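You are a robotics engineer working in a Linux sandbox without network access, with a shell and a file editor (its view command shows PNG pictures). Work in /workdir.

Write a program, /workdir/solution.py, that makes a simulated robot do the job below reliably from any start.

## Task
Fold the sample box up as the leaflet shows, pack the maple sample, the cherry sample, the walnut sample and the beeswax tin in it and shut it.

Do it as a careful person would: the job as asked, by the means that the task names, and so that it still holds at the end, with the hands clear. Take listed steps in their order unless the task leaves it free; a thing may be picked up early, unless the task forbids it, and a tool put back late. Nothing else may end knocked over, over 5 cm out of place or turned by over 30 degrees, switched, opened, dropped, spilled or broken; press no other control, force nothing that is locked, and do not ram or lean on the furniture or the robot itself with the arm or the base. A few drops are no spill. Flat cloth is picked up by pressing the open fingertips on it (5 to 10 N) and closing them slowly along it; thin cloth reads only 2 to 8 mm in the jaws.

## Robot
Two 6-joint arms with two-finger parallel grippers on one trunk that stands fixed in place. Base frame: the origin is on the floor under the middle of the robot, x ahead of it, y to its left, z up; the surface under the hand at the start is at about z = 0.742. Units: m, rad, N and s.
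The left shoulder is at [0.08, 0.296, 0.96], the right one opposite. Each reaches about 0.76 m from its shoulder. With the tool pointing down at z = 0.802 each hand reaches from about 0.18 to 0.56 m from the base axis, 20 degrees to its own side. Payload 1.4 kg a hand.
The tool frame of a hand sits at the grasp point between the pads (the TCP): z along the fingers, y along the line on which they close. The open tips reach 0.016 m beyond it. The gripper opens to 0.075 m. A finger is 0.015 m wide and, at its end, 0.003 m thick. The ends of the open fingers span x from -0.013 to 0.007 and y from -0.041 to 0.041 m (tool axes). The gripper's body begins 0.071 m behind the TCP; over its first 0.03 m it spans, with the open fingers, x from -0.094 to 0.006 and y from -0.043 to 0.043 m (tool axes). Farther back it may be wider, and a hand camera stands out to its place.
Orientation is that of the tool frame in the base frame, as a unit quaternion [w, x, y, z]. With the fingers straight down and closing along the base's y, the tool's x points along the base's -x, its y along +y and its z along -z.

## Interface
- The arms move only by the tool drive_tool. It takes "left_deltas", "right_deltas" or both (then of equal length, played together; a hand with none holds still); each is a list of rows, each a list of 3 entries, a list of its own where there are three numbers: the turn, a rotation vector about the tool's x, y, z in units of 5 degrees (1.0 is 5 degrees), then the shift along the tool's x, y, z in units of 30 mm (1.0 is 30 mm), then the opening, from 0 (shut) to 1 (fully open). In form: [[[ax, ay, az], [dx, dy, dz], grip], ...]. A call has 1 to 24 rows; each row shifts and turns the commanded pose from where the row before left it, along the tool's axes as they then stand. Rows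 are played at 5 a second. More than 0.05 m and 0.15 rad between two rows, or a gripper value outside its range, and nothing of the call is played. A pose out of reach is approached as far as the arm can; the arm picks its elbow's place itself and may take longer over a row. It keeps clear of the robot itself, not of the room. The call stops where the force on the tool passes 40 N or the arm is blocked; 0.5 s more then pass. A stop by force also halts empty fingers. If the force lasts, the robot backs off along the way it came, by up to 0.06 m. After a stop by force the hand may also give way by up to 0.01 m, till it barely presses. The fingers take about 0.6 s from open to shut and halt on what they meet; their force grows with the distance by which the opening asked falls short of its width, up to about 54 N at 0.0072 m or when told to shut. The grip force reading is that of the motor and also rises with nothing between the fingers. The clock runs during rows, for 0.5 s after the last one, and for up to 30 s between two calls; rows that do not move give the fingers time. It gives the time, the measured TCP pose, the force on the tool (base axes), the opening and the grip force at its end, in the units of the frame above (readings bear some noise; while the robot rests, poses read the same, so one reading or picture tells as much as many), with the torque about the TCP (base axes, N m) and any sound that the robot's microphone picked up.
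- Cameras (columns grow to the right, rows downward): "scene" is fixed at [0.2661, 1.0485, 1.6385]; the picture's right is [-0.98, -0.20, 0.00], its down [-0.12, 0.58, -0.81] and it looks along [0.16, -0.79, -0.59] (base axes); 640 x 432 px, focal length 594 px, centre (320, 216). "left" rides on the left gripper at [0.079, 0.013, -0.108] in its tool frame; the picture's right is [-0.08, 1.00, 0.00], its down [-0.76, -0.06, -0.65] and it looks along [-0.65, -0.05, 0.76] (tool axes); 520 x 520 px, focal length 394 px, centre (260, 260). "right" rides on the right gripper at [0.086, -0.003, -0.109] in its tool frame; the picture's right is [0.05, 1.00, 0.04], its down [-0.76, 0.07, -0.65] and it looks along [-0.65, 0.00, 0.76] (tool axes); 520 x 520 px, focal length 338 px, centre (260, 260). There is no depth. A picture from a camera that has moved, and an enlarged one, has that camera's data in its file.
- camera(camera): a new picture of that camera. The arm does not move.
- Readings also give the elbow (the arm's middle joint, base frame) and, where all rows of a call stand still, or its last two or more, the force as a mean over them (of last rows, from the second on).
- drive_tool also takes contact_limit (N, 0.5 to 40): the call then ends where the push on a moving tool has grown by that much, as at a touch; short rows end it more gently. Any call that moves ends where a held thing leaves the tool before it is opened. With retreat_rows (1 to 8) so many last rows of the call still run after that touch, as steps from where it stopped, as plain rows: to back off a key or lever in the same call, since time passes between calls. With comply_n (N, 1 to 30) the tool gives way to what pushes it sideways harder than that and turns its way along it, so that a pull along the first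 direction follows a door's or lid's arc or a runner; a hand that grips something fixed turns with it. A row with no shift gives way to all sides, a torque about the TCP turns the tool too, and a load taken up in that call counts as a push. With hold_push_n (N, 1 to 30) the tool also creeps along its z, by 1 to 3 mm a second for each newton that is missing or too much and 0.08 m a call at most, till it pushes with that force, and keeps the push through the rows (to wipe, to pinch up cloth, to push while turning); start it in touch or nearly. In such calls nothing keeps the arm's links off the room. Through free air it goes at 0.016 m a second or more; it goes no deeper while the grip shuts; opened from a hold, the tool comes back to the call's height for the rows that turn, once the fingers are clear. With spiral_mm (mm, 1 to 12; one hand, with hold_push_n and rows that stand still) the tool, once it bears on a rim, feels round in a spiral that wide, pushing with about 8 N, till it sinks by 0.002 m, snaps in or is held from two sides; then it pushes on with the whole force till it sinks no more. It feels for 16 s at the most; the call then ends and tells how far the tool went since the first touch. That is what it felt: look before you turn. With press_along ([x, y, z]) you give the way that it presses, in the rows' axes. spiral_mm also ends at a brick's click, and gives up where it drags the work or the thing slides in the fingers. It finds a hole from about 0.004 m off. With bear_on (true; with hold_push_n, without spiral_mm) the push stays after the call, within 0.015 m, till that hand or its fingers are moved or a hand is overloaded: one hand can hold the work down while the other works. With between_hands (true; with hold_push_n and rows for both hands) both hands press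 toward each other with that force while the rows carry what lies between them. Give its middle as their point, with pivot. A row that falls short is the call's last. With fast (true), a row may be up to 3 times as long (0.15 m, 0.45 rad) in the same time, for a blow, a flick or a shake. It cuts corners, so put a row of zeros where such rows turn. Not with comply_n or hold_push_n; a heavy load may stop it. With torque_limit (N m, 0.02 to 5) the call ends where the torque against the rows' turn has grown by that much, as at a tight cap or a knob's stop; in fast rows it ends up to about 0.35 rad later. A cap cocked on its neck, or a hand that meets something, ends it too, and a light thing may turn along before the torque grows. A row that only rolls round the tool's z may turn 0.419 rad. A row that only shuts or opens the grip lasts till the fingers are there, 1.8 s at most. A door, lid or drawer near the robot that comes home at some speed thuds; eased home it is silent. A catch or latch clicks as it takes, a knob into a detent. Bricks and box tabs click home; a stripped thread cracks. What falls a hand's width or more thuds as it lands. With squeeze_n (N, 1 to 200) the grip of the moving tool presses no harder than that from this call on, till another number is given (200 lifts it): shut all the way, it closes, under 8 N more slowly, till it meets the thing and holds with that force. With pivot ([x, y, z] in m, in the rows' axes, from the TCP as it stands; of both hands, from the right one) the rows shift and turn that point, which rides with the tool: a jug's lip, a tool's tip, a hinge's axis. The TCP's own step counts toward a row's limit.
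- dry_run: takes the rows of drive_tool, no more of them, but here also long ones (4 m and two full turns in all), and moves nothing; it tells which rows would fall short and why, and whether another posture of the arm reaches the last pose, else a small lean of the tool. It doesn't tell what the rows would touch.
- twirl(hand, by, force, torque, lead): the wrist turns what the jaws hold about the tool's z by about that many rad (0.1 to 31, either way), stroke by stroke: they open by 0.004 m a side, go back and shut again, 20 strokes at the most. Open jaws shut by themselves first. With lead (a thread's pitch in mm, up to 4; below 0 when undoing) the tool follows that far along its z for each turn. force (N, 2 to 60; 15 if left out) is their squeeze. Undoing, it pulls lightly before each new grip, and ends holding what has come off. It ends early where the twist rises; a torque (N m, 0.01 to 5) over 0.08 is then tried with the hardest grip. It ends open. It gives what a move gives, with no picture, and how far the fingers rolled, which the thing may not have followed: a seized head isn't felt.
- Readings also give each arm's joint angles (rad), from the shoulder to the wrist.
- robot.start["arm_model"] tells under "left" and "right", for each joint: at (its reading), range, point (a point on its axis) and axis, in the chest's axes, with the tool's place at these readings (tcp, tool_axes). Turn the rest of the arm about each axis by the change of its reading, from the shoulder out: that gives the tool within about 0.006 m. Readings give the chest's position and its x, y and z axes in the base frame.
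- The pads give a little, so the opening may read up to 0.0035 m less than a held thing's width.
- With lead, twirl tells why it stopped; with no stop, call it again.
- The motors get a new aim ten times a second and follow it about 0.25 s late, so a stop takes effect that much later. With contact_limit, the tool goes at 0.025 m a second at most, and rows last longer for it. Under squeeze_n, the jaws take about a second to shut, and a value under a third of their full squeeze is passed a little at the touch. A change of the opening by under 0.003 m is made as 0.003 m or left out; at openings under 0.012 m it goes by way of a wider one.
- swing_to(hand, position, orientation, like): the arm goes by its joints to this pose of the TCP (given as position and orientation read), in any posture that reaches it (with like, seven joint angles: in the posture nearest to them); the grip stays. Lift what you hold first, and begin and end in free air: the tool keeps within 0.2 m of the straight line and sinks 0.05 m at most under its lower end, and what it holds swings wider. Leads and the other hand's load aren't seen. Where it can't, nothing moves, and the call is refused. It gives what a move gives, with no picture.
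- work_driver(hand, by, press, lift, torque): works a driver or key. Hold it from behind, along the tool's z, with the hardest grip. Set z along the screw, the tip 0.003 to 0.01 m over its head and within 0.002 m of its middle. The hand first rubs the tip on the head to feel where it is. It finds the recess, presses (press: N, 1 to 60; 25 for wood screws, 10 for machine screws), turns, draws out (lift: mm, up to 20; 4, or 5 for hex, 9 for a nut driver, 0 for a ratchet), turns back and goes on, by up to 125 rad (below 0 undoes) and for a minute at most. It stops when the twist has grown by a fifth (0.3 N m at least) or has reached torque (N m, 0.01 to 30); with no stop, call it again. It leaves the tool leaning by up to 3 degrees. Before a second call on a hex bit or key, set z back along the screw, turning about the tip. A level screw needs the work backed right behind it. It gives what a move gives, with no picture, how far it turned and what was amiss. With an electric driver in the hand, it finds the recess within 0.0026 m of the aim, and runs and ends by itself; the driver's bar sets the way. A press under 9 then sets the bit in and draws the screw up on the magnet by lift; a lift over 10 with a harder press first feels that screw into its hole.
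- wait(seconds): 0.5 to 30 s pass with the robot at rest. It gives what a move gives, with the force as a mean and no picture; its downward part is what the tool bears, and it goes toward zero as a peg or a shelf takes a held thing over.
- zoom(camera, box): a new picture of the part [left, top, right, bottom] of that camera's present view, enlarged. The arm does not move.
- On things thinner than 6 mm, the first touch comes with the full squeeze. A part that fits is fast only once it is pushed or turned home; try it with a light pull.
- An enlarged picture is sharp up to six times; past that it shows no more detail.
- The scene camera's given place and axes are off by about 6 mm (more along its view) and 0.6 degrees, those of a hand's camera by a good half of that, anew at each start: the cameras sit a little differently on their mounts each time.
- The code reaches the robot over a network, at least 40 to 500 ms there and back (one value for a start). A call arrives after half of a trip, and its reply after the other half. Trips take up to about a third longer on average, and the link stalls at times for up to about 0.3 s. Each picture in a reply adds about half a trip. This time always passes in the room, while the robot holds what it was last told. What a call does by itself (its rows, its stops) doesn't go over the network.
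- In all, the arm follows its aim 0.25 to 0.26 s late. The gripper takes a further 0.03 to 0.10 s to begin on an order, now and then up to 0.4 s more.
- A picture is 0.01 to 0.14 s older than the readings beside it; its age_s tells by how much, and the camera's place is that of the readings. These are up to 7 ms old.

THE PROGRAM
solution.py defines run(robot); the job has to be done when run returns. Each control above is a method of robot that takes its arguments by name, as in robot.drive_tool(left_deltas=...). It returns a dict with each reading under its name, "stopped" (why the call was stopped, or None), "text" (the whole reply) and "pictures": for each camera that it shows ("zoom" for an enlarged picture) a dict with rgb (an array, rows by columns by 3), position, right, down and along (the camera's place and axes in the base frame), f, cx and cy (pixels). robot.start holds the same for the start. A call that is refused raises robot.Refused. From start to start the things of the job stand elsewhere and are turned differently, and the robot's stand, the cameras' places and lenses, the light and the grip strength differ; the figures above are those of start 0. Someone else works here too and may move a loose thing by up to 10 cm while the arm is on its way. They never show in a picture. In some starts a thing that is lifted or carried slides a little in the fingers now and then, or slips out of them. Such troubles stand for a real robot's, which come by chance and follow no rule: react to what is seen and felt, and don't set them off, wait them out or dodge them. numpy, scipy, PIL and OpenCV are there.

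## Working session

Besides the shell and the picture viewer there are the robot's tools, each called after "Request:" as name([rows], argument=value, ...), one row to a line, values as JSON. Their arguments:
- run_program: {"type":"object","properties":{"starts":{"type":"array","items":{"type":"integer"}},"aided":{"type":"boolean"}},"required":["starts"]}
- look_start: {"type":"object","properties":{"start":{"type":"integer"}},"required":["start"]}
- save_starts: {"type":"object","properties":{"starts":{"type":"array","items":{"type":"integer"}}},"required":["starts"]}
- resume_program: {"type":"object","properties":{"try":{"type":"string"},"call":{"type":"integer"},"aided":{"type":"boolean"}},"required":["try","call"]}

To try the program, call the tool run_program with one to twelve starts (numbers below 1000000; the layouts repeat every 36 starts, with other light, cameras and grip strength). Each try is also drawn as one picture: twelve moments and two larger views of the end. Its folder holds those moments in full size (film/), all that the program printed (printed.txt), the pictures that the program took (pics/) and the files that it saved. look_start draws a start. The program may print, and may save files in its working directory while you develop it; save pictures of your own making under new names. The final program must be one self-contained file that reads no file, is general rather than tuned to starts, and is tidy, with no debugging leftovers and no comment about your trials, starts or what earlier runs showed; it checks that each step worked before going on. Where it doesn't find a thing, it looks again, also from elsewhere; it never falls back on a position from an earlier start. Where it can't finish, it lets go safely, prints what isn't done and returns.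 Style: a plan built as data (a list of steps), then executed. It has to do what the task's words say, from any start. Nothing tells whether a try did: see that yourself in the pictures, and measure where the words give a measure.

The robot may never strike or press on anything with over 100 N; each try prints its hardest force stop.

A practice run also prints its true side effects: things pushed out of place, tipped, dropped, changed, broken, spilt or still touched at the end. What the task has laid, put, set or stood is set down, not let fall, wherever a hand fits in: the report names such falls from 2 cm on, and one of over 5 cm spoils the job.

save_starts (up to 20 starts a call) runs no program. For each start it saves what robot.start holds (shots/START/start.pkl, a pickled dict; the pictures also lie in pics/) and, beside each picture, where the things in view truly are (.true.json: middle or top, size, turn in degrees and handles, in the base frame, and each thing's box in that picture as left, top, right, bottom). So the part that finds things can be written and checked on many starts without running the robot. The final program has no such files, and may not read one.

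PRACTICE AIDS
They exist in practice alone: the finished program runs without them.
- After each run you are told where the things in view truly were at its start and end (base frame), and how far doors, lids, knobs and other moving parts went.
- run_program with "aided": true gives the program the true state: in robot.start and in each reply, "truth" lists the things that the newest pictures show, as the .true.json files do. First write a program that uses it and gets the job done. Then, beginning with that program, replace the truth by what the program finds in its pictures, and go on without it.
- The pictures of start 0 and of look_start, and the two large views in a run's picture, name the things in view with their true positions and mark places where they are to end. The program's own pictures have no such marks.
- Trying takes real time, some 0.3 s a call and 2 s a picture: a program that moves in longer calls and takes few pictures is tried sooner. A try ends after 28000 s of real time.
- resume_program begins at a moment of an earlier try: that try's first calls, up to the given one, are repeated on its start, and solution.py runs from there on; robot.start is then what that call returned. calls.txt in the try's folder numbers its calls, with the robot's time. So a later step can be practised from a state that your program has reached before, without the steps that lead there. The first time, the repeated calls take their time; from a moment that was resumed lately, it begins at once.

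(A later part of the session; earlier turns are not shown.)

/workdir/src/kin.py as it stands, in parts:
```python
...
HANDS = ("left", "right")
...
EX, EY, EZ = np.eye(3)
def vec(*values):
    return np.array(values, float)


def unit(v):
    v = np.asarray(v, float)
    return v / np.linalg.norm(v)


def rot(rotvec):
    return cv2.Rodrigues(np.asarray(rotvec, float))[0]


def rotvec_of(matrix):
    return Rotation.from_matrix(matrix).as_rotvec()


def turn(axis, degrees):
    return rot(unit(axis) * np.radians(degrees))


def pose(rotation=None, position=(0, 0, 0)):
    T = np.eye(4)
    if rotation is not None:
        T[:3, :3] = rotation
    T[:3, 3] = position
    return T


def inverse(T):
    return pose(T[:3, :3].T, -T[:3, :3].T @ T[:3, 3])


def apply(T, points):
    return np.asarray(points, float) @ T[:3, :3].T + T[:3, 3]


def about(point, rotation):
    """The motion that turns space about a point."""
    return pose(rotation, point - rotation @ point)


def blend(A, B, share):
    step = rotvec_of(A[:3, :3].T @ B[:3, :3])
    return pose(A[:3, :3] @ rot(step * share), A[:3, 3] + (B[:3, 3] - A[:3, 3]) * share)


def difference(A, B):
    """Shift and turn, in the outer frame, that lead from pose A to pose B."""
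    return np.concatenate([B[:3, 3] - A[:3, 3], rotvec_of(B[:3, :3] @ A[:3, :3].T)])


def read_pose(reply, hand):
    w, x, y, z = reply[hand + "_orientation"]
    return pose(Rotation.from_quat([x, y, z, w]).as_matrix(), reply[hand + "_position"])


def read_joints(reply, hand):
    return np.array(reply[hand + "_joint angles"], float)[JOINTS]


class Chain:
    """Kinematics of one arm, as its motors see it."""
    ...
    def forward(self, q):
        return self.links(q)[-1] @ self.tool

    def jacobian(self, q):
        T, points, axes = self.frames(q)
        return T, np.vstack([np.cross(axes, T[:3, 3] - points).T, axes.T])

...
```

View /tmp/m2.png

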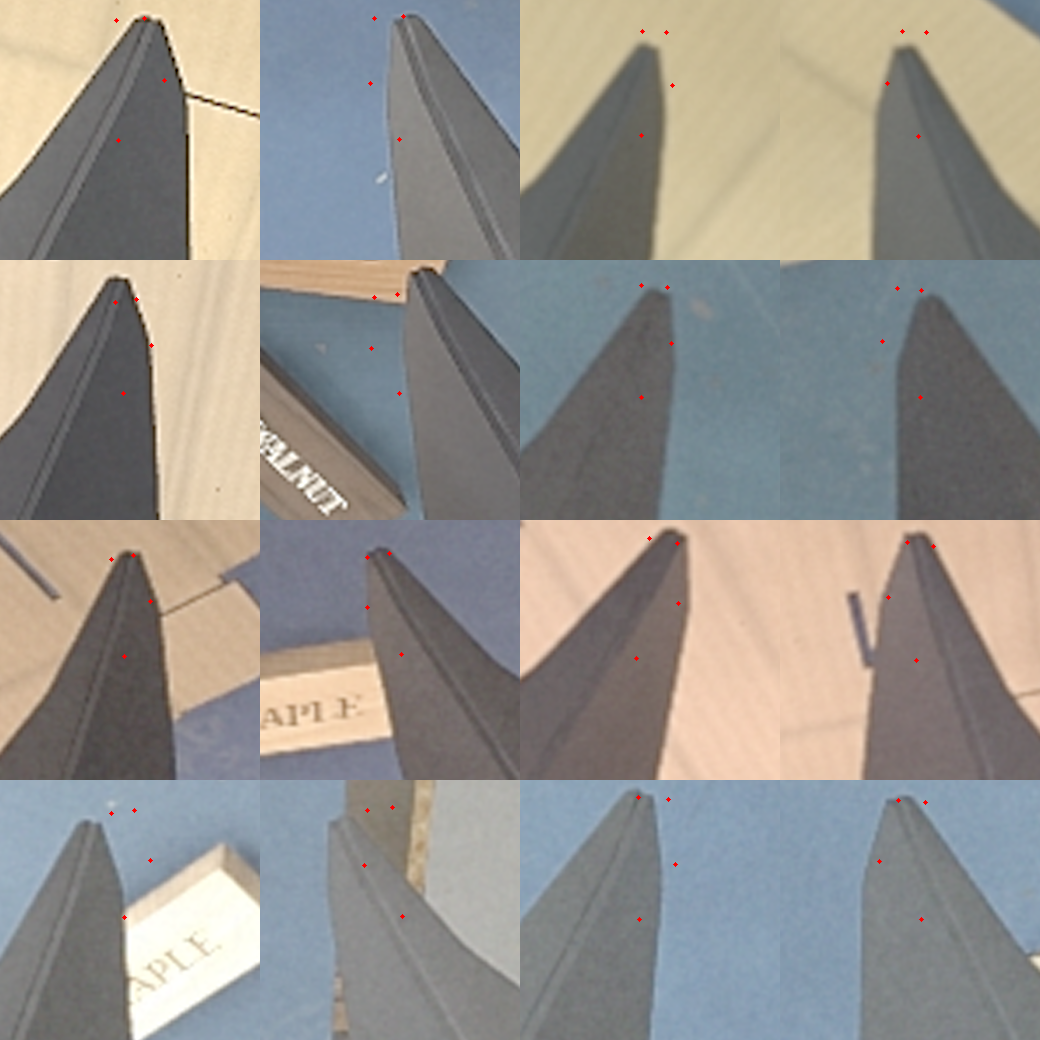

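View /tmp/m.png

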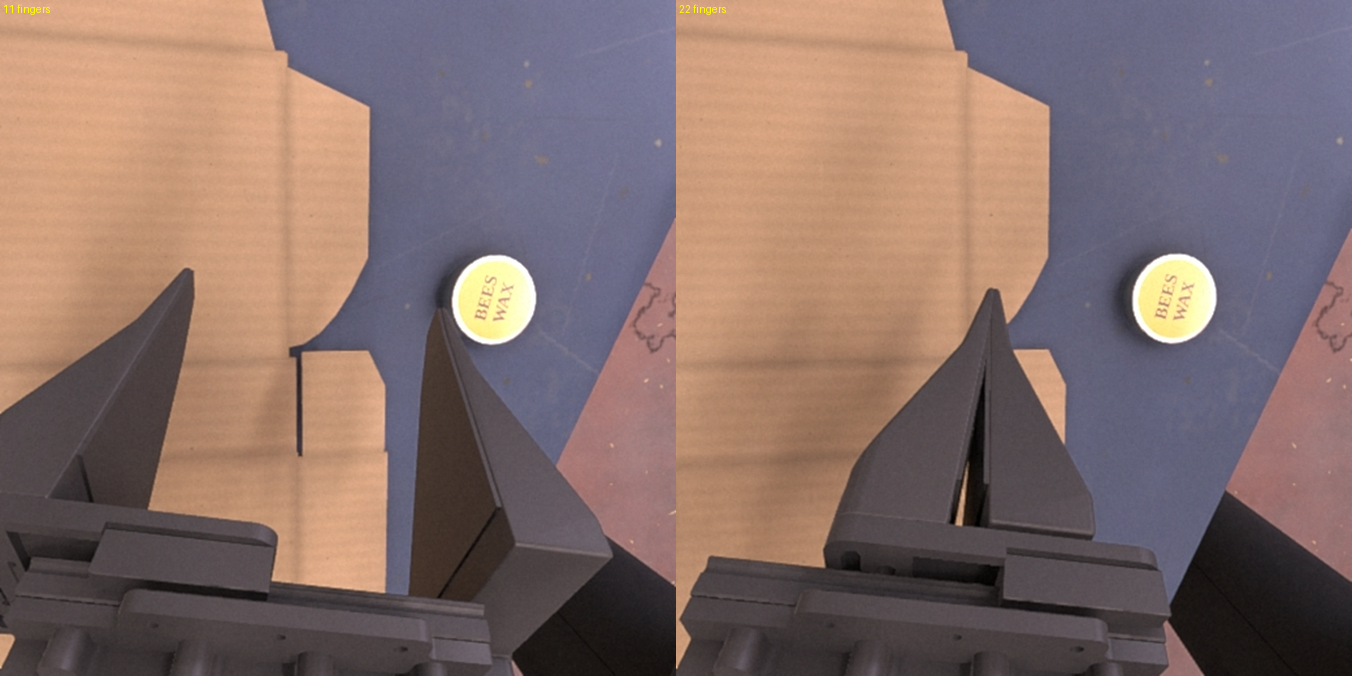

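```bash
cd /workdir; cat > /tmp/d.py <<'E'
import sys,pickle; sys.path.insert(0,'/workdir/src')
from kin import *
from scipy.ndimage import map_coordinates
out=[]
for s in range(0,36):
  d=pickle.load(open(f'shots/{s}/start.pkl','rb'))
  for h in HANDS:
    p=d['pictures'][h]; T=read_pose(d,h)
    C=pose(np.array([p['right'],p['down'],p['along']]).T,p['position']); M=inverse(C)@T
    pr=lambda P:(lambda Q:Q[...,:2]/Q[...,2:]*p['f']+259.5)(apply(M,P))
    tips=[]
    for sg in (-1,1):
        c=pr([0.004,sg*0.039,0.016]); r=unit(pr([0.004,0.039,0.016])-pr([0.004,-0.039,0.016])); dn=np.array([-r[1],r[0]])
        a,b=np.meshgrid(np.arange(-40,40,.25),np.arange(-30,70,.25)); q=c+a[...,None]*r+b[...,None]*dn
        im=cv2.remap(p['rgb'],q[...,0].astype('f'),q[...,1].astype('f'),cv2.INTER_LINEAR).astype(float)
        seed=(380,160+sg*50); col=np.median(im[360:400,seed[1]-15:seed[1]+15].reshape(-1,3),0)
        dist=np.linalg.norm(cv2.GaussianBlur(im,(0,0),2)-col,axis=2)
        bg=np.median(dist[40:80,120:200])
        if bg<50: continue
        n,lab=cv2.connectedComponents((dist<bg/2).astype('u1')); m=lab==lab[seed]
        ys=np.nonzero(m.any(1))[0][0]
        if ys<5: continue
        xs=np.nonzero(m[ys+12])[0]
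        if not 25<len(xs)<60: continue
        tips.append(q[ys,int(xs.mean())])
    if len(tips)==2:
        Mi=inverse(M); D=[Mi[:3,:3]@np.r_[(t-259.5)/p['f'],1] for t in tips]
        n=unit([-0.54,0,0.84]); P=[Mi[:3,3]+v*((vec(0.004,0,0.016)-Mi[:3,3])@n)/(v@n) for v in D]
        out.append(np.r_[(P[0]+P[1])/2,P[1]-P[0]]*1000)
out=np.array(out); print(len(out),np.median(out,0).round(2),out.mean(0).round(2),out.std(0).round(2))
E
python3 /tmp/d.py
```

```text
45 [ 4.880e+00 -8.500e-01  1.656e+01 -6.000e-02  7.906e+01 -4.000e-02] [ 4.830e+00 -3.300e-01  1.653e+01 -4.000e-02  7.954e+01 -3.000e-02] [2.04 1.94 1.31 0.29 2.25 0.19]
```

```bash
cd /workdir; cat > src/arm.py <<'E'


# ---------------------------------------------------------------- arms

# Kinds of error between an arm's readings and its true place: slots and usual size.
OFFSET, GAIN, SAG, PLAY, FOOT, MOUNT, LENGTH = (slice(6 * k, 6 * k + 6) for k in range(7))
ERROR_SPREAD = np.concatenate([
    np.radians([1.0, 1.0, 1.0, 2.5, 2.5, 2.5]),
    [0.006] * 6,
    np.radians([0.01, 0.08, 0.08, 0.3, 0.3, 0.01]),
    np.radians([0.05, 0.01, 0.01, 0.08, 0.08, 0.08]),
    [0.005] * 3, np.radians([1.0, 1.2, 0.3]),
    [0.003] * 3, np.radians([0.4] * 3),
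    [0.003] * 6])
ERROR_USUAL = np.zeros(len(ERROR_SPREAD))
ERROR_USUAL[SAG] = np.radians([0, 0.05, 0.05, 0.25, 0.25, 0])
ERROR_USUAL[PLAY] = np.radians([0.13, 0, 0, 0.12, 0.12, 0.05])
LINK_WEIGHTS = vec(0, 14, 10, 4.5, 4, 7)
CARRIES = np.triu(np.ones((6, 6)))


class Arm:
    """One arm: where its tool truly is for given motor angles, and the reverse."""

    def __init__(self, start, hand):
        self.hand = hand
        self.side = 1 if hand == "left" else -1
        self.chain = Chain(start, hand)
        self.errors = ERROR_USUAL.copy()
        self.mount = inverse(read_pose(start, hand)) @ camera_pose(start["pictures"][hand])
        self.sent = read_pose(start, hand)
        self.aim = self.chain.solve(self.sent, read_joints(start, hand))[0]
        self.grip = min(1.0, start[hand + "_finger_gap"] / 0.0745)
        self.swing = 0.0

    def frames(self, q, errors=None, swing=0.0):
        """True pose of the tool, true joint points and axes."""
        e = self.errors if errors is None else errors
        T, points, axes = self.chain.frames(q)
        middles = (points + np.vstack([points[1:], apply(T, (-0.04, 0, -0.05))])) / 2
        lever = CARRIES @ (middles * LINK_WEIGHTS[:, None]) - points * (CARRIES @ LINK_WEIGHTS)[:, None]
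        load = lever[:, 0] * axes[:, 1] - lever[:, 1] * axes[:, 0]
        lean = np.tanh(load / 0.05)
        lean[0] = -swing
        bent = q + e[OFFSET] + e[GAIN] * (q - vec(0.5, 0.6, 1.4, 1, 1.5, 0)) + e[SAG] * load + e[PLAY] * lean
        T, points, axes = self.chain.frames(bent)
        T[:3, 3] += e[LENGTH] @ np.diff(np.vstack([points, T[:3, 3]]), axis=0)
        foot = about(points[0], rot(e[FOOT][3:]))
        foot[:3, 3] += e[FOOT][:3]
        return foot @ T, apply(foot, points), axes @ foot[:3, :3].T

    def tool(self, q):
        return self.frames(q)[0]

    def camera_on_tool(self, errors=None):
        e = (self.errors if errors is None else errors)[MOUNT]
        return self.mount @ pose(rot(e[3:]), e[:3])

    def solve(self, goal, seed, margin=0.02):
        """Motor angles that bring the tool truly to the pose, and what is left over (m)."""
        q, miss = np.array(seed, float), 0.0
        for _ in range(4):
            before = q
            q, miss = self.chain.solve(goal @ inverse(self.tool(q)) @ self.chain.forward(q), q, margin)
            if np.abs(q - before).max() < 4e-3:
                break
        return q, miss
E
cat > src/see.py <<'E'


# ---------------------------------------------------------------- pictures

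def camera_pose(picture):
    axes = np.array([picture["right"], picture["down"], picture["along"]], float).T
    return pose(Rotation.from_matrix(axes).as_matrix(), picture["position"])


def nudged(T, step):
    """The pose shifted and turned in its own axes."""
    return T @ pose(rot(step[3:6]), step[:3])


def sample(image, pixels):
    """Values of an image at places (column, row); the border repeats outside."""
    flat = np.asarray(pixels, np.float32).reshape(-1, pixels.shape[-2] if pixels.ndim > 2 else 1, 2)
    values = cv2.remap(image, flat[..., 0], flat[..., 1], cv2.INTER_CUBIC, borderMode=cv2.BORDER_REPLICATE)
    return values.reshape(pixels.shape[:-1] + image.shape[2:])


class View:
    """A picture with the place it was taken from."""

    def __init__(self, picture, camera, place=None):
        self.camera = camera
        self.rgb = np.asarray(picture["rgb"], np.float32)
        self.f = picture["f"]
        self.centre = vec(picture["cx"] - 0.5, picture["cy"] - 0.5)
        self.size = vec(*self.rgb.shape[1::-1])
        self.given = camera_pose(picture)
        self.place = self.given if place is None else place
        self.smooth = cv2.GaussianBlur(self.rgb, (0, 0), 0.7)
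        red, blue = self.smooth[..., 0], self.smooth[..., 2]
        self.red = np.ascontiguousarray(red)
        self.warmth = (red - blue) / (red + blue + 20)

    def pixels(self, points, place=None):
        local = apply(inverse(self.place if place is None else place), points)
        return local[..., :2] / np.maximum(local[..., 2:], 1e-3) * self.f + self.centre

    def holds(self, pixels, border=2):
        return np.all((pixels > border) & (pixels < self.size - 1 - border), axis=-1)

    def rays(self, pixels):
        flat = (np.asarray(pixels, float) - self.centre) / self.f
        return np.concatenate([flat, np.ones_like(flat[..., :1])], -1) @ self.place[:3, :3].T

    def on_level(self, pixels, height):
        rays = self.rays(pixels)
        return self.place[:3, 3] + rays * (height - self.place[2, 3]) / rays[..., 2:]


def hand_outline(view, camera_on_tool, gap):
    """Mask of the part of a hand camera's picture that its own gripper fills."""
    mask = np.zeros(view.rgb.shape[:2], np.uint8)
    for corners in gripper_solids(gap)[:5]:
        hull = cv2.convexHull(view.pixels(corners, camera_on_tool).astype(np.float32))
        cv2.fillConvexPoly(mask, np.clip(hull, -5000, 5000).astype(np.int32), 1)
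    return cv2.dilate(mask, np.ones((13, 13), np.uint8))


def gripper_solids(gap):
    """Corner points (tool frame) of convex solids that cover a gripper."""
    def slab(z, x_from, x_to, y_from, y_to):
        return [(x, y, z) for x in (x_from, x_to) for y in (y_from, y_to)]
    half = gap / 2
    end = slab(0.016, -0.006, 0.005, half, half + 0.003)
    middle = slab(-0.012, -0.021, 0.007, half, half + 0.008)
    root = slab(-0.065, -0.075, 0.008, half, half + 0.026)
    solids = [np.array(part) * (1, side, 1) for side in (1, -1) for part in (end + middle, middle + root)]
    wide = max(0.046, half + 0.028)
    solids.append(np.array(slab(-0.060, -0.096, 0.008, -wide, wide) + slab(-0.095, -0.096, 0.008, -wide, wide)))
    return solids


def find_fingertips(opened, shut, camera_on_tool):
    """Where the outer edges of the fingers end in a picture with open and one with shut jaws."""
    found = []
    for view, behind, y, sides in ((opened, shut, -0.039, [-1]), (opened, shut, 0.039, [1]),
                                   (shut, opened, 0.0, [-1, 1])):
        across, down = np.meshgrid(np.arange(-0.016, 0.016, 1e-4), np.arange(-0.012, 0.024, 1e-4))
        points = vec(0.005, y, 0.016) + across[..., None] * EY + down[..., None] * vec(-0.84, 0, -0.54)
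        pixels = view.pixels(points, camera_on_tool)
        front, back = sample(view.smooth, pixels), sample(behind.smooth, pixels)
        change = cv2.GaussianBlur(np.linalg.norm(front - back, axis=2), (0, 0), 2)
        level = np.percentile(change[200:260], 85)
        if level < 25:
            return None
        _, labels = cv2.connectedComponents((change > level / 2).astype(np.uint8))
        finger = labels == labels[300, np.argmax(cv2.blur(change, (61, 1))[300])]
        top = np.argmax(finger.any(axis=1))
        if not 20 < top < 220:
            return None
        for side in sides:
            ends = [np.nonzero(row)[0][-1 if side > 0 else 0] for row in finger[top + 15:top + 46]]
            found.append(pixels[top + 30, int(round(np.mean(ends)))])
    return np.array(found)


HALF_OUTLINE = np.array([
    (0, -187.3), (35, -187.3), (38, -190.3), (68, -190.3), (71, -187.3), (91, -187.3), (93.5, -139.5),
    (93.5, -132.5), (99.5, -132.5), (99.5, -137), (135.5, -137), (145.5, -117), (145.5, -78), (147.5, -78),
    (147.5, 78), (145.5, 78), (145.5, 117), (135.5, 137), (99.5, 137), (92, 138.5), (103, 142), (115, 151.5),
    (126, 167), (135, 186), (135, 262), (92, 278.7), (92, 285.5), (87.5, 285.5), (76, 328), (0, 328)]) / 1000
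OUTLINE = np.vstack([HALF_OUTLINE, HALF_OUTLINE[::-1] * (-1, 1)])
CARD = 0.003


def outline_samples():
    points, normals = [], []
    for a, b in zip(OUTLINE[:-1], OUTLINE[1:]):
        length = np.linalg.norm(b - a)
        for run in np.arange(0.003, length - 0.002, 0.003) if length > 0.015 else ():
            way = (b - a) / length
            points.append([*(a + way * run), CARD / 2])
            normals.append([way[1], -way[0], 0])
    return np.array(points), np.array(normals)


def match_blank(views, level, middle, reach, headings):
    """The pose of the flat blank that best fits the colours around a place, and how well (0 to 1)."""
    cell, radius = 0.004, 0.34
    steps = np.arange(-reach - radius, reach + radius, cell)
    x, y = np.meshgrid(middle[0] + steps, middle[1] + steps)
    ground = np.stack([x, y, np.full_like(x, level)], -1)
    evidence = np.zeros(x.shape, np.float32)
    for view in views:
        pixels = view.pixels(ground)
        warmth = sample(view.warmth, pixels)
        evidence += view.shows(pixels) * ((warmth > 0.09) * 1.0 - (warmth < -0.03))
    evidence = np.clip(evidence, -1, 1)
    size, centre = int(2 * radius / cell), vec(0, 0.07)
    best = (-1.0, None)
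    for heading in headings:
        R = turn(EZ, heading)
        inside = np.zeros((size, size), np.uint8)
        cv2.fillPoly(inside, [np.round(((OUTLINE - centre) @ R[:2, :2].T + radius) / cell).astype(np.int32)], 1)
        disc = cv2.getStructuringElement(cv2.MORPH_ELLIPSE, (13, 13))
        template = (2.0 * inside - cv2.dilate(inside, disc) - 0.7 * cv2.erode(inside, disc)).astype(np.float32)
        _, score, _, corner = cv2.minMaxLoc(cv2.matchTemplate(evidence, template, cv2.TM_CCORR))
        score /= np.abs(template).sum()
        if score > best[0]:
            place = ground[corner[1], corner[0]] + (radius, radius, 0) - R[:, :2] @ centre
            best = (score, pose(R, place))
    return best[1], best[0]


def fit_blank(view, guess, searches=(0.016, 0.010, 0.005, 0.003, 0.003)):
    """The flat blank's pose in the camera's frame, with its covariance, from the outline."""
    points, normals = outline_samples()
    index, B = np.arange(len(points)), guess
    for search in searches:
        offsets = np.linspace(-search, search, 49)
        pixels = view.pixels(apply(B, points[:, None] + normals[:, None] * offsets[:, None]))
        profile = sample(view.red if search < 0.004 else view.warmth, pixels)
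        at = np.argmin(cv2.blur(np.gradient(profile, axis=1), (5, 1)), axis=1)
        seen = pixels[index, at]
        outer, inner = (view.pixels(apply(B, points + normals * (offsets[at] + d)[:, None])) for d in (0.007, -0.004))
        warm_out, warm_in = sample(view.warmth, outer), sample(view.warmth, inner)
        good = (view.shows(outer) & view.shows(inner) & (warm_in - warm_out > 0.16) & (warm_out < 0.03)
                & (at > 2) & (at < 46))
        if good.sum() < 60:
            return None
        along = view.pixels(apply(B, points + 1e-3 * np.cross(EZ, normals))) - view.pixels(apply(B, points))
        across = (along[:, ::-1] * (1, -1) / np.linalg.norm(along, axis=1)[:, None])[good]

        def misses(step):
            gaps = seen[good] - view.pixels(apply(nudged(B, step), points[good]))
            return np.concatenate([(gaps * across).sum(axis=1), step * vec(1, 1, 1, 0.3, 0.3, 0.3) * 2e4 * search])
        fit = least_squares(misses, np.zeros(6), loss="cauchy", f_scale=150 * search)
        B = nudged(B, fit.x)
    if np.sum(np.abs(fit.fun[:-6]) < 0.7) < max(60, 0.7 * good.sum()):
        return None
    return inverse(view.place) @ B, 0.5 * np.linalg.inv(fit.jac[:-6].T @ fit.jac[:-6] + np.eye(6))
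E
cat > src/rig.py <<'E'


# ---------------------------------------------------------------- the robot

class Failure(Exception):
    """A step can't be done."""


def tool_axes(along, x_hint):
    """Orientation with the fingers along a direction and the camera's side toward another."""
    z = unit(along)
    x = unit(np.asarray(x_hint, float) - z * (z @ x_hint))
    return np.column_stack([x, np.cross(z, x), z])


class Rig:
    """Moves the arms to true poses and takes pictures from true places."""

    def __init__(self, robot):
        self.robot = robot
        self.reply = robot.start
        self.arms = {hand: Arm(robot.start, hand) for hand in HANDS}
        self.scene = View(robot.start["pictures"]["scene"], "scene")

    def joints(self, hand):
        """The motor angles, sharpened by the finer reading of the tool's position."""
        q = read_joints(self.reply, hand)
        T, J = self.arms[hand].chain.jacobian(q)
        return q + np.linalg.pinv(J[:3], 0.05) @ (self.reply[hand + "_position"] - T[:3, 3])

    def tool(self, hand):
        arm = self.arms[hand]
        return arm.frames(self.joints(hand), swing=arm.swing)[0]

    def aim(self, hand):
        return self.arms[hand].tool(self.arms[hand].aim)

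    def gap(self, hand):
        return self.reply[hand + "_finger_gap"]

    def play(self, paths, grips=None, **options):
        """Plays lists of motor angles, one per row. False if the robot stopped early."""
        count = max(len(path) for path in paths.values())
        for first in range(0, count, 24):
            deltas = {}
            for hand, path in paths.items():
                arm, rows = self.arms[hand], []
                for k in range(first, min(first + 24, count)):
                    q = path[min(k, len(path) - 1)]
                    if grips and hand in grips:
                        arm.grip = grips[hand][min(k, len(grips[hand]) - 1)]
                    T = arm.chain.forward(q)
                    step = inverse(arm.sent) @ T
                    rows.append([np.round(rotvec_of(step[:3, :3]) / np.radians(5), 6).tolist(),
                                 np.round(step[:3, 3] / 0.03, 6).tolist(), float(arm.grip)])
                    arm.swing = float(np.clip(arm.swing + (q[0] - arm.aim[0]) / 0.006, -1, 1))
                    arm.sent, arm.aim = T, q
                deltas[hand + "_deltas"] = rows
            self.reply = self.robot.drive_tool(**deltas, **options)
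            if self.reply["stopped"]:
                for hand in paths:
                    arm = self.arms[hand]
                    arm.aim = self.joints(hand)
                    arm.sent = arm.chain.forward(arm.aim)
                return False
        return True

    def move(self, goals, speed=0.15, gaps=None, rest=0, **options):
        """Takes tools along straight lines through lists of true poses, in step with each other."""
        goals = {hand: goal if isinstance(goal, list) else [goal] for hand, goal in goals.items()}
        for hand in gaps or ():
            goals.setdefault(hand, [None])
            self.arms[hand].grip = float(np.clip(gaps[hand] / 0.075, 0, 1))
        paths = {hand: [self.arms[hand].aim] for hand in goals}
        now = {hand: self.aim(hand) for hand in goals}
        for k in range(max(map(len, goals.values()))):
            ahead = {hand: way[k] for hand, way in goals.items() if k < len(way) and way[k] is not None}
            steps = [difference(now[hand], T) for hand, T in ahead.items()]
            count = int(np.ceil(max([1] + [max(np.linalg.norm(d[:3]) / min(0.045, speed / 5),
                                               np.linalg.norm(d[3:]) / min(0.135, speed * 2)) for d in steps])))
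            for hand, path in paths.items():
                for n in range(count):
                    q, miss = path[-1], 0
                    if hand in ahead:
                        q, miss = self.arms[hand].solve(blend(now[hand], ahead[hand], (n + 1) / count), q)
                    if miss > 0.004:
                        raise Failure(f"the {hand} hand can't reach its way")
                    path.append(q)
            now.update(ahead)
        return self.play({hand: path[1:] + [path[-1]] * rest for hand, path in paths.items()}, **options)

    def swing(self, postures):
        """Takes arms through lists of motor angles."""
        paths = {}
        for hand, stops in postures.items():
            arm, path = self.arms[hand], []
            stops = [arm.aim] + list(stops)
            fine = [a + (b - a) * share for a, b in zip(stops[:-1], stops[1:])
                    for share in np.linspace(0, 1, 2 + int(np.abs(b - a).max() / 0.012))[1:]]
            T, q, previous = arm.sent, arm.aim, arm.aim
            for ahead in fine:
                step = difference(T, arm.chain.forward(ahead))
                if np.linalg.norm(step[:3]) > 0.048 or np.linalg.norm(step[3:]) > 0.145 or np.abs(ahead - q).max() > 0.17:
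                    path.append(previous)
                    T, q = arm.chain.forward(previous), previous
                previous = ahead
            paths[hand] = path + [stops[-1]]
        return self.play(paths)

    def look(self, hand):
        arm = self.arms[hand]
        view = View(self.robot.camera(camera=hand)["pictures"][hand], hand, self.tool(hand) @ arm.camera_on_tool())
        view.joints, view.swing, view.gap = self.joints(hand), arm.swing, self.gap(hand)
        view.hidden = hand_outline(view, arm.camera_on_tool(), view.gap)
        return view

    def look_scene(self, points):
        """An enlarged picture of the part of the scene that holds these points."""
        pixels = self.scene.pixels(points)
        low = np.clip(pixels.min(axis=0) - 8, 0, self.scene.size - 60)
        high = np.clip(pixels.max(axis=0) + 8, low + 60, self.scene.size)
        reply = self.robot.zoom(camera="scene", box=[int(v) for v in (*low, *high)])
        return View(reply["pictures"]["zoom"], "scene", self.scene.place)


FINGER_MARK = vec(0.0048, 0, 0.0165) + 0.003 * vec(-0.84, 0, -0.54)
JOINT_SCATTER = np.radians([0.06, 0.04, 0.04, 0.07, 0.1, 0.12])


class Survey:
    """Sightings of the flat blank and the fingertips, and the arms' and cameras' errors that explain them."""

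    def __init__(self, rig, blank):
        self.rig = rig
        self.blank = blank
        self.sightings = []
        self.fingertips = {}
        self.scene_error = np.zeros(6)

    def add(self, view, found):
        seen, covariance = found
        covariance = covariance + np.diag(vec(2, 2, 2, 8, 8, 4) * 1e-4) ** 2
        if view.camera in HANDS:
            _, points, axes = self.rig.arms[view.camera].frames(view.joints)
            R = self.blank[:3, :3]
            J = np.vstack([(np.cross(axes, self.blank[:3, 3] - points) @ R).T, (axes @ R).T]) * JOINT_SCATTER
            covariance = covariance + J @ J.T
        self.sightings.append((view, seen, np.linalg.inv(np.linalg.cholesky(covariance))))

    def misses(self, camera, errors, blank):
        if camera == "scene":
            out = [errors / vec(0.006, 0.006, 0.012, 0.01, 0.01, 0.01)]
        else:
            arm = self.rig.arms[camera]
            out = [(errors - ERROR_USUAL) / ERROR_SPREAD]
            if camera in self.fingertips:
                view, travel, tips = self.fingertips[camera]
                marks = view.pixels(FINGER_MARK + np.outer([-0.5, 0.5], EY) * travel, arm.camera_on_tool(errors))
                thickness = (tips[3] - tips[2]) / 2
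                out.append((marks - [tips[0] + thickness, tips[1] - thickness]).ravel() / 0.4)
        for view, seen, weights in self.sightings:
            if view.camera == camera:
                place = (nudged(view.given, errors) if camera == "scene" else
                         arm.frames(view.joints, errors, view.swing)[0] @ arm.camera_on_tool(errors))
                out.append(weights @ difference(np.eye(4), inverse(blank) @ place @ seen))
        return np.concatenate(out)

    def solve(self):
        """Gauss-Newton over the blank's place and the errors of both arms and the scene camera."""
        def moved(step):
            return nudged(self.blank, vec(*step[:3], 0, 0, step[3]))
        errors = {"scene": self.scene_error, **{hand: arm.errors for hand, arm in self.rig.arms.items()}}
        ends = np.cumsum([4] + [len(e) for e in errors.values()])
        for _ in range(3):
            rows, values = [], []
            for (camera, e), first, last in zip(errors.items(), ends, ends[1:]):
                value = self.misses(camera, e, self.blank)
                J = np.zeros((len(value), ends[-1]))
                J[:, :4] = np.array([self.misses(camera, e, moved(d)) - value for d in 1e-6 * np.eye(4)]).T
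                J[:, first:last] = np.array([self.misses(camera, e + d, self.blank) - value
                                             for d in 1e-6 * np.eye(len(e))]).T
                trust = (1 + (value / 4) ** 2) ** -0.5
                rows.append(J * 1e6 * trust[:, None])
                values.append(value * trust)
            step = -np.linalg.lstsq(np.vstack(rows), np.concatenate(values), rcond=None)[0]
            self.blank = moved(step)
            for e, first, last in zip(errors.values(), ends, ends[1:]):
                e += step[first:last]
            if np.abs(step).max() < 2e-3:
                break
        self.rig.scene.place = nudged(self.rig.scene.given, self.scene_error)
E
python3 - <<'E'
import re
s=open('/workdir/src/see.py').read()
s=s.replace('''    def holds(self, pixels, border=2):
        return np.all((pixels > border) & (pixels < self.size - 1 - border), axis=-1)
''','''    def shows(self, pixels):
        """Whether these places are in the picture and not behind the robot."""
        within = np.all((pixels > 2) & (pixels < self.size - 3), axis=-1)
        at = np.clip(np.round(pixels), 0, self.size - 1).astype(int)
        return within & (self.hidden[at[..., 1], at[..., 0]] == 0)
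''').replace('''(red + blue + 20)
''','''(red + blue + 20)
        self.hidden = np.zeros(red.shape, np.uint8)
''')
open('/workdir/src/see.py','w').write(s)
E
cat > tools/lib.py <<'E'
import pickle,glob,json,time,sys
for _f in open('/workdir/src/ORDER').read().split(): exec(compile(open(f'/workdir/src/{_f}').read(),_f,'exec'))
np.set_printoptions(precision=2,suppress=True,linewidth=200)
def truth_of(s):
    T={}
    for c in ['scene','left','right']:
        for t in json.load(open(f'/workdir/shots/{s}/pics/000_{c}.true.json'))['things']: T[t['name']]=t
    return T
class Fake:
    def __init__(s,start): s.start=start
def start_of(s): return pickle.load(open(f'/workdir/shots/{s}/start.pkl','rb'))
E
echo kin.py see.py arm.py rig.py > src/ORDER
cat > /tmp/e.py <<'E'
exec(open('/workdir/tools/lib.py').read())
for s in range(36):
    d=start_of(s); rig=Rig(Fake(d)); vs=[rig.scene]
    for h in HANDS:
        v=View(d['pictures'][h],h); v.hidden=hand_outline(v,rig.arms[h].mount,0.075); vs.append(v)
    t=time.time(); B,sc=match_blank(vs,0.742,(0.45,0),0.3,range(0,360,4)); b=truth_of(s)['sample box']
    print(s,round(sc,2),(B[:3,3]-b['centre'])*1000,round((np.degrees(np.arctan2(B[1,0],B[0,0]))-b['yaw']+180)%360-180),round(time.time()-t,1),end=' | ' if s%3<2 else '\n')
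D=pickle.load(open('runs/005_start2/log.pkl','rb')); rig=Rig(Fake(D['start']))
sv=Survey(rig,pose(turn(EZ,-159.2),[0.441,-0.019,0.7373]))
P=[e for e in D['log'] if e['kind']=='pic']
def mk(e):
    h=e['cam']; rig.reply=e['r']; arm=rig.arms[h]; v=View(e['pic'],h,rig.tool(h)@arm.camera_on_tool()); v.joints=rig.joints(h); v.swing=0; v.hidden=hand_outline(v,arm.camera_on_tool(),rig.gap(h)); return v
o,c=mk(P[11]),mk(P[22]); tips=find_fingertips(o,c,rig.arms['right'].mount); print(tips,P[22]['r']['right_finger_gap'])
sv.fingertips['right']=(o,0.0749,tips)
for e in P[23:37]+P[51:63]:
    v=mk(e); t=time.time()
    hd=np.degrees(np.arctan2(sv.blank[1,0],sv.blank[0,0]))
    B,sc=match_blank([v],sv.blank[2,3],apply(sv.blank,[0,0.07,0]),0.07,hd+np.arange(-10,11,2)); f=fit_blank(v,B)
    if f is None: print('none',sc); continue
    T=rig.tool(v.camera); T2=sv.blank@inverse(f[0])@inverse(rig.arms[v.camera].camera_on_tool()); d=difference(T,T2)
    sv.add(v,f); sv.solve(); print(v.camera,round(sc,2),d[:3]*1000,np.degrees(d[3:]),sv.blank[:3,3]*1000,round(time.time()-t,1))
print(rig.arms['right'].errors.reshape(-1,6)*1000)
o,c=mk(P[11]),mk(P[22])
cv2.imwrite('/tmp/m.png',np.hstack([v.rgb+v.hidden[...,None]*vec(60,0,0) for v in (o,c)])[...,::-1])
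E
python3 /tmp/e.py
```

```text
0 0.7 [ 11.09 -13.64  -2.  ] -3 0.3 | 1 0.77 [ -7.06 -13.22   7.  ] 1 0.3 | 2 0.82 [ -2.94 -11.22   5.  ] -1 0.3
3 0.64 [-17.71  -2.29  -4.  ] -3 0.3 | 4 0.84 [ -1.29 -12.71   5.  ] -1 0.3 | 5 0.81 [-3.94 -3.22 -1.  ] 2 0.3
6 0.86 [ 2.71 -2.71  3.  ] 1 0.3 | 7 0.7 [-0.86 11.63  8.  ] 0 0.3 | 8 0.64 [-4.06  5.22  3.  ] 1 0.3
9 0.61 [-1.26  9.32 -6.  ] 0 0.3 | 10 0.87 [ 3.45 -0.47  5.  ] 1 0.3 | 11 0.58 [ 11.94 -37.22  -2.  ] 0 0.3
12 0.77 [-6.55 -0.53  6.  ] 1 0.3 | 13 0.69 [-10.55  14.47   2.  ] 1 0.3 | 14 0.73 [-0.29  1.29 -1.  ] 0 0.3
15 0.67 [-12.91 -11.64   9.  ] 0 0.3 | 16 0.78 [-15.88  -4.17   7.  ] 2 0.3 | 17 0.71 [-1.45  8.53  1.  ] 0 0.3
18 0.57 [  5.91 -12.64  -3.  ] -1 0.3 | 19 0.83 [2.74 4.32 9.  ] -1 0.3 | 20 0.65 [ 0.55 17.47 -2.  ] 1 0.3
21 0.82 [ 1.12  2.83 -4.  ] -1 0.3 | 22 0.7 [ 3.74 -1.68 -4.  ] 1 0.3 | 23 0.75 [ 3.26 15.32  0.  ] 0 0.3
24 0.82 [ 7.71 -2.71  1.  ] 1 0.3 | 25 0.57 [-4.06  2.78 -8.  ] -2 0.3 | 26 0.68 [-9.06 -2.22 -6.  ] 4 0.3
27 0.73 [ 2.12 -5.17  3.  ] 0 0.3 | 28 0.68 [-4.    1.62  8.  ] -2 0.3 | 29 0.74 [ 4.45 -4.47  6.  ] 1 0.3
30 0.74 [  3.94 -12.22   5.  ] 0 0.3 | 31 0.64 [ 4.47 -6.05 -2.  ] 1 0.3 | 32 0.69 [ 7.74  3.68 -3.  ] 2 0.3
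33 0.67 [ 6.06 10.78  1.  ] 1 0.3 | 34 0.72 [-25.45 -10.53   1.  ] 2 0.3 | 35 0.76 [-4.74 -9.68  6.  ] 0 0.3
None 0.0Traceback (most recent call last):
  File "/tmp/e.py", line 21, in <module>
    sv.add(v,f); sv.solve(); print(v.camera,round(sc,2),d[:3]*1000,np.degrees(d[3:]),sv.blank[:3,3]*1000,round(time.time()-t,1))
                 ~~~~~~~~^^
  File "rig.py", line 177, in solve
  File "rig.py", line 159, in misses
TypeError: 'NoneType' object is not subscriptable
```

View /tmp/m.png

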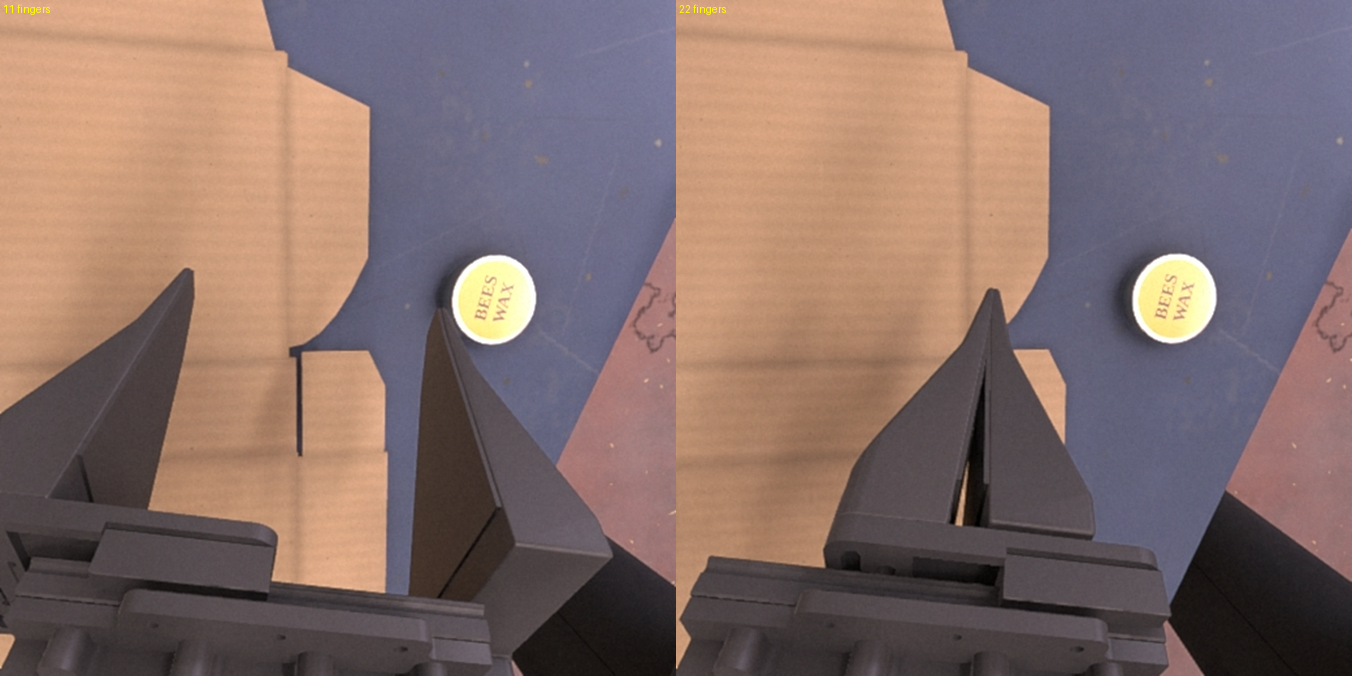

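```bash
cd /workdir; cat > /tmp/e2.py <<'E'
exec(open('/workdir/tools/lib.py').read())
tiles=[]
S=220
for s in range(36):
    d=start_of(s); rig=Rig(Fake(d)); T=truth_of(s); b=T['sample box']
    y,x=np.meshgrid(np.arange(0.7,-0.7,-1/S),np.arange(1.0,0.0,-1/S))
    px=rig.scene.pixels(np.stack([x,y,0*x+b['centre'][2]],-1)); im=(np.clip(sample(rig.scene.rgb,px),0,255)*rig.scene.shows(px)[...,None]).astype('u1')
    f=lambda P:np.round(np.stack([(0.7-P[...,1])*S,(1-P[...,0])*S],-1)).astype(np.int32)
    cv2.polylines(im,[f(apply(pose(turn(EZ,b['yaw']),b['centre']),np.c_[OUTLINE,0*OUTLINE[:,0]]))],True,(255,255,0))
    for n in ['maple sample','cherry sample','walnut sample','beeswax tin']:
        if n in T: cv2.circle(im,tuple(f(np.array(T[n]['centre']))),3,(255,0,255),-1)
    for yy in(-.3,.3): cv2.circle(im,tuple(f(vec(.06,yy))),4,(0,255,0),-1)
    cv2.putText(im,str(s),(3,14),0,0.5,(255,255,0)); tiles.append(im)
cv2.imwrite('/tmp/m.png',np.vstack([np.hstack(tiles[i*6:i*6+6]) for i in range(6)])[...,::-1])
E
python3 /tmp/e2.py
```

```text
(no output)
```

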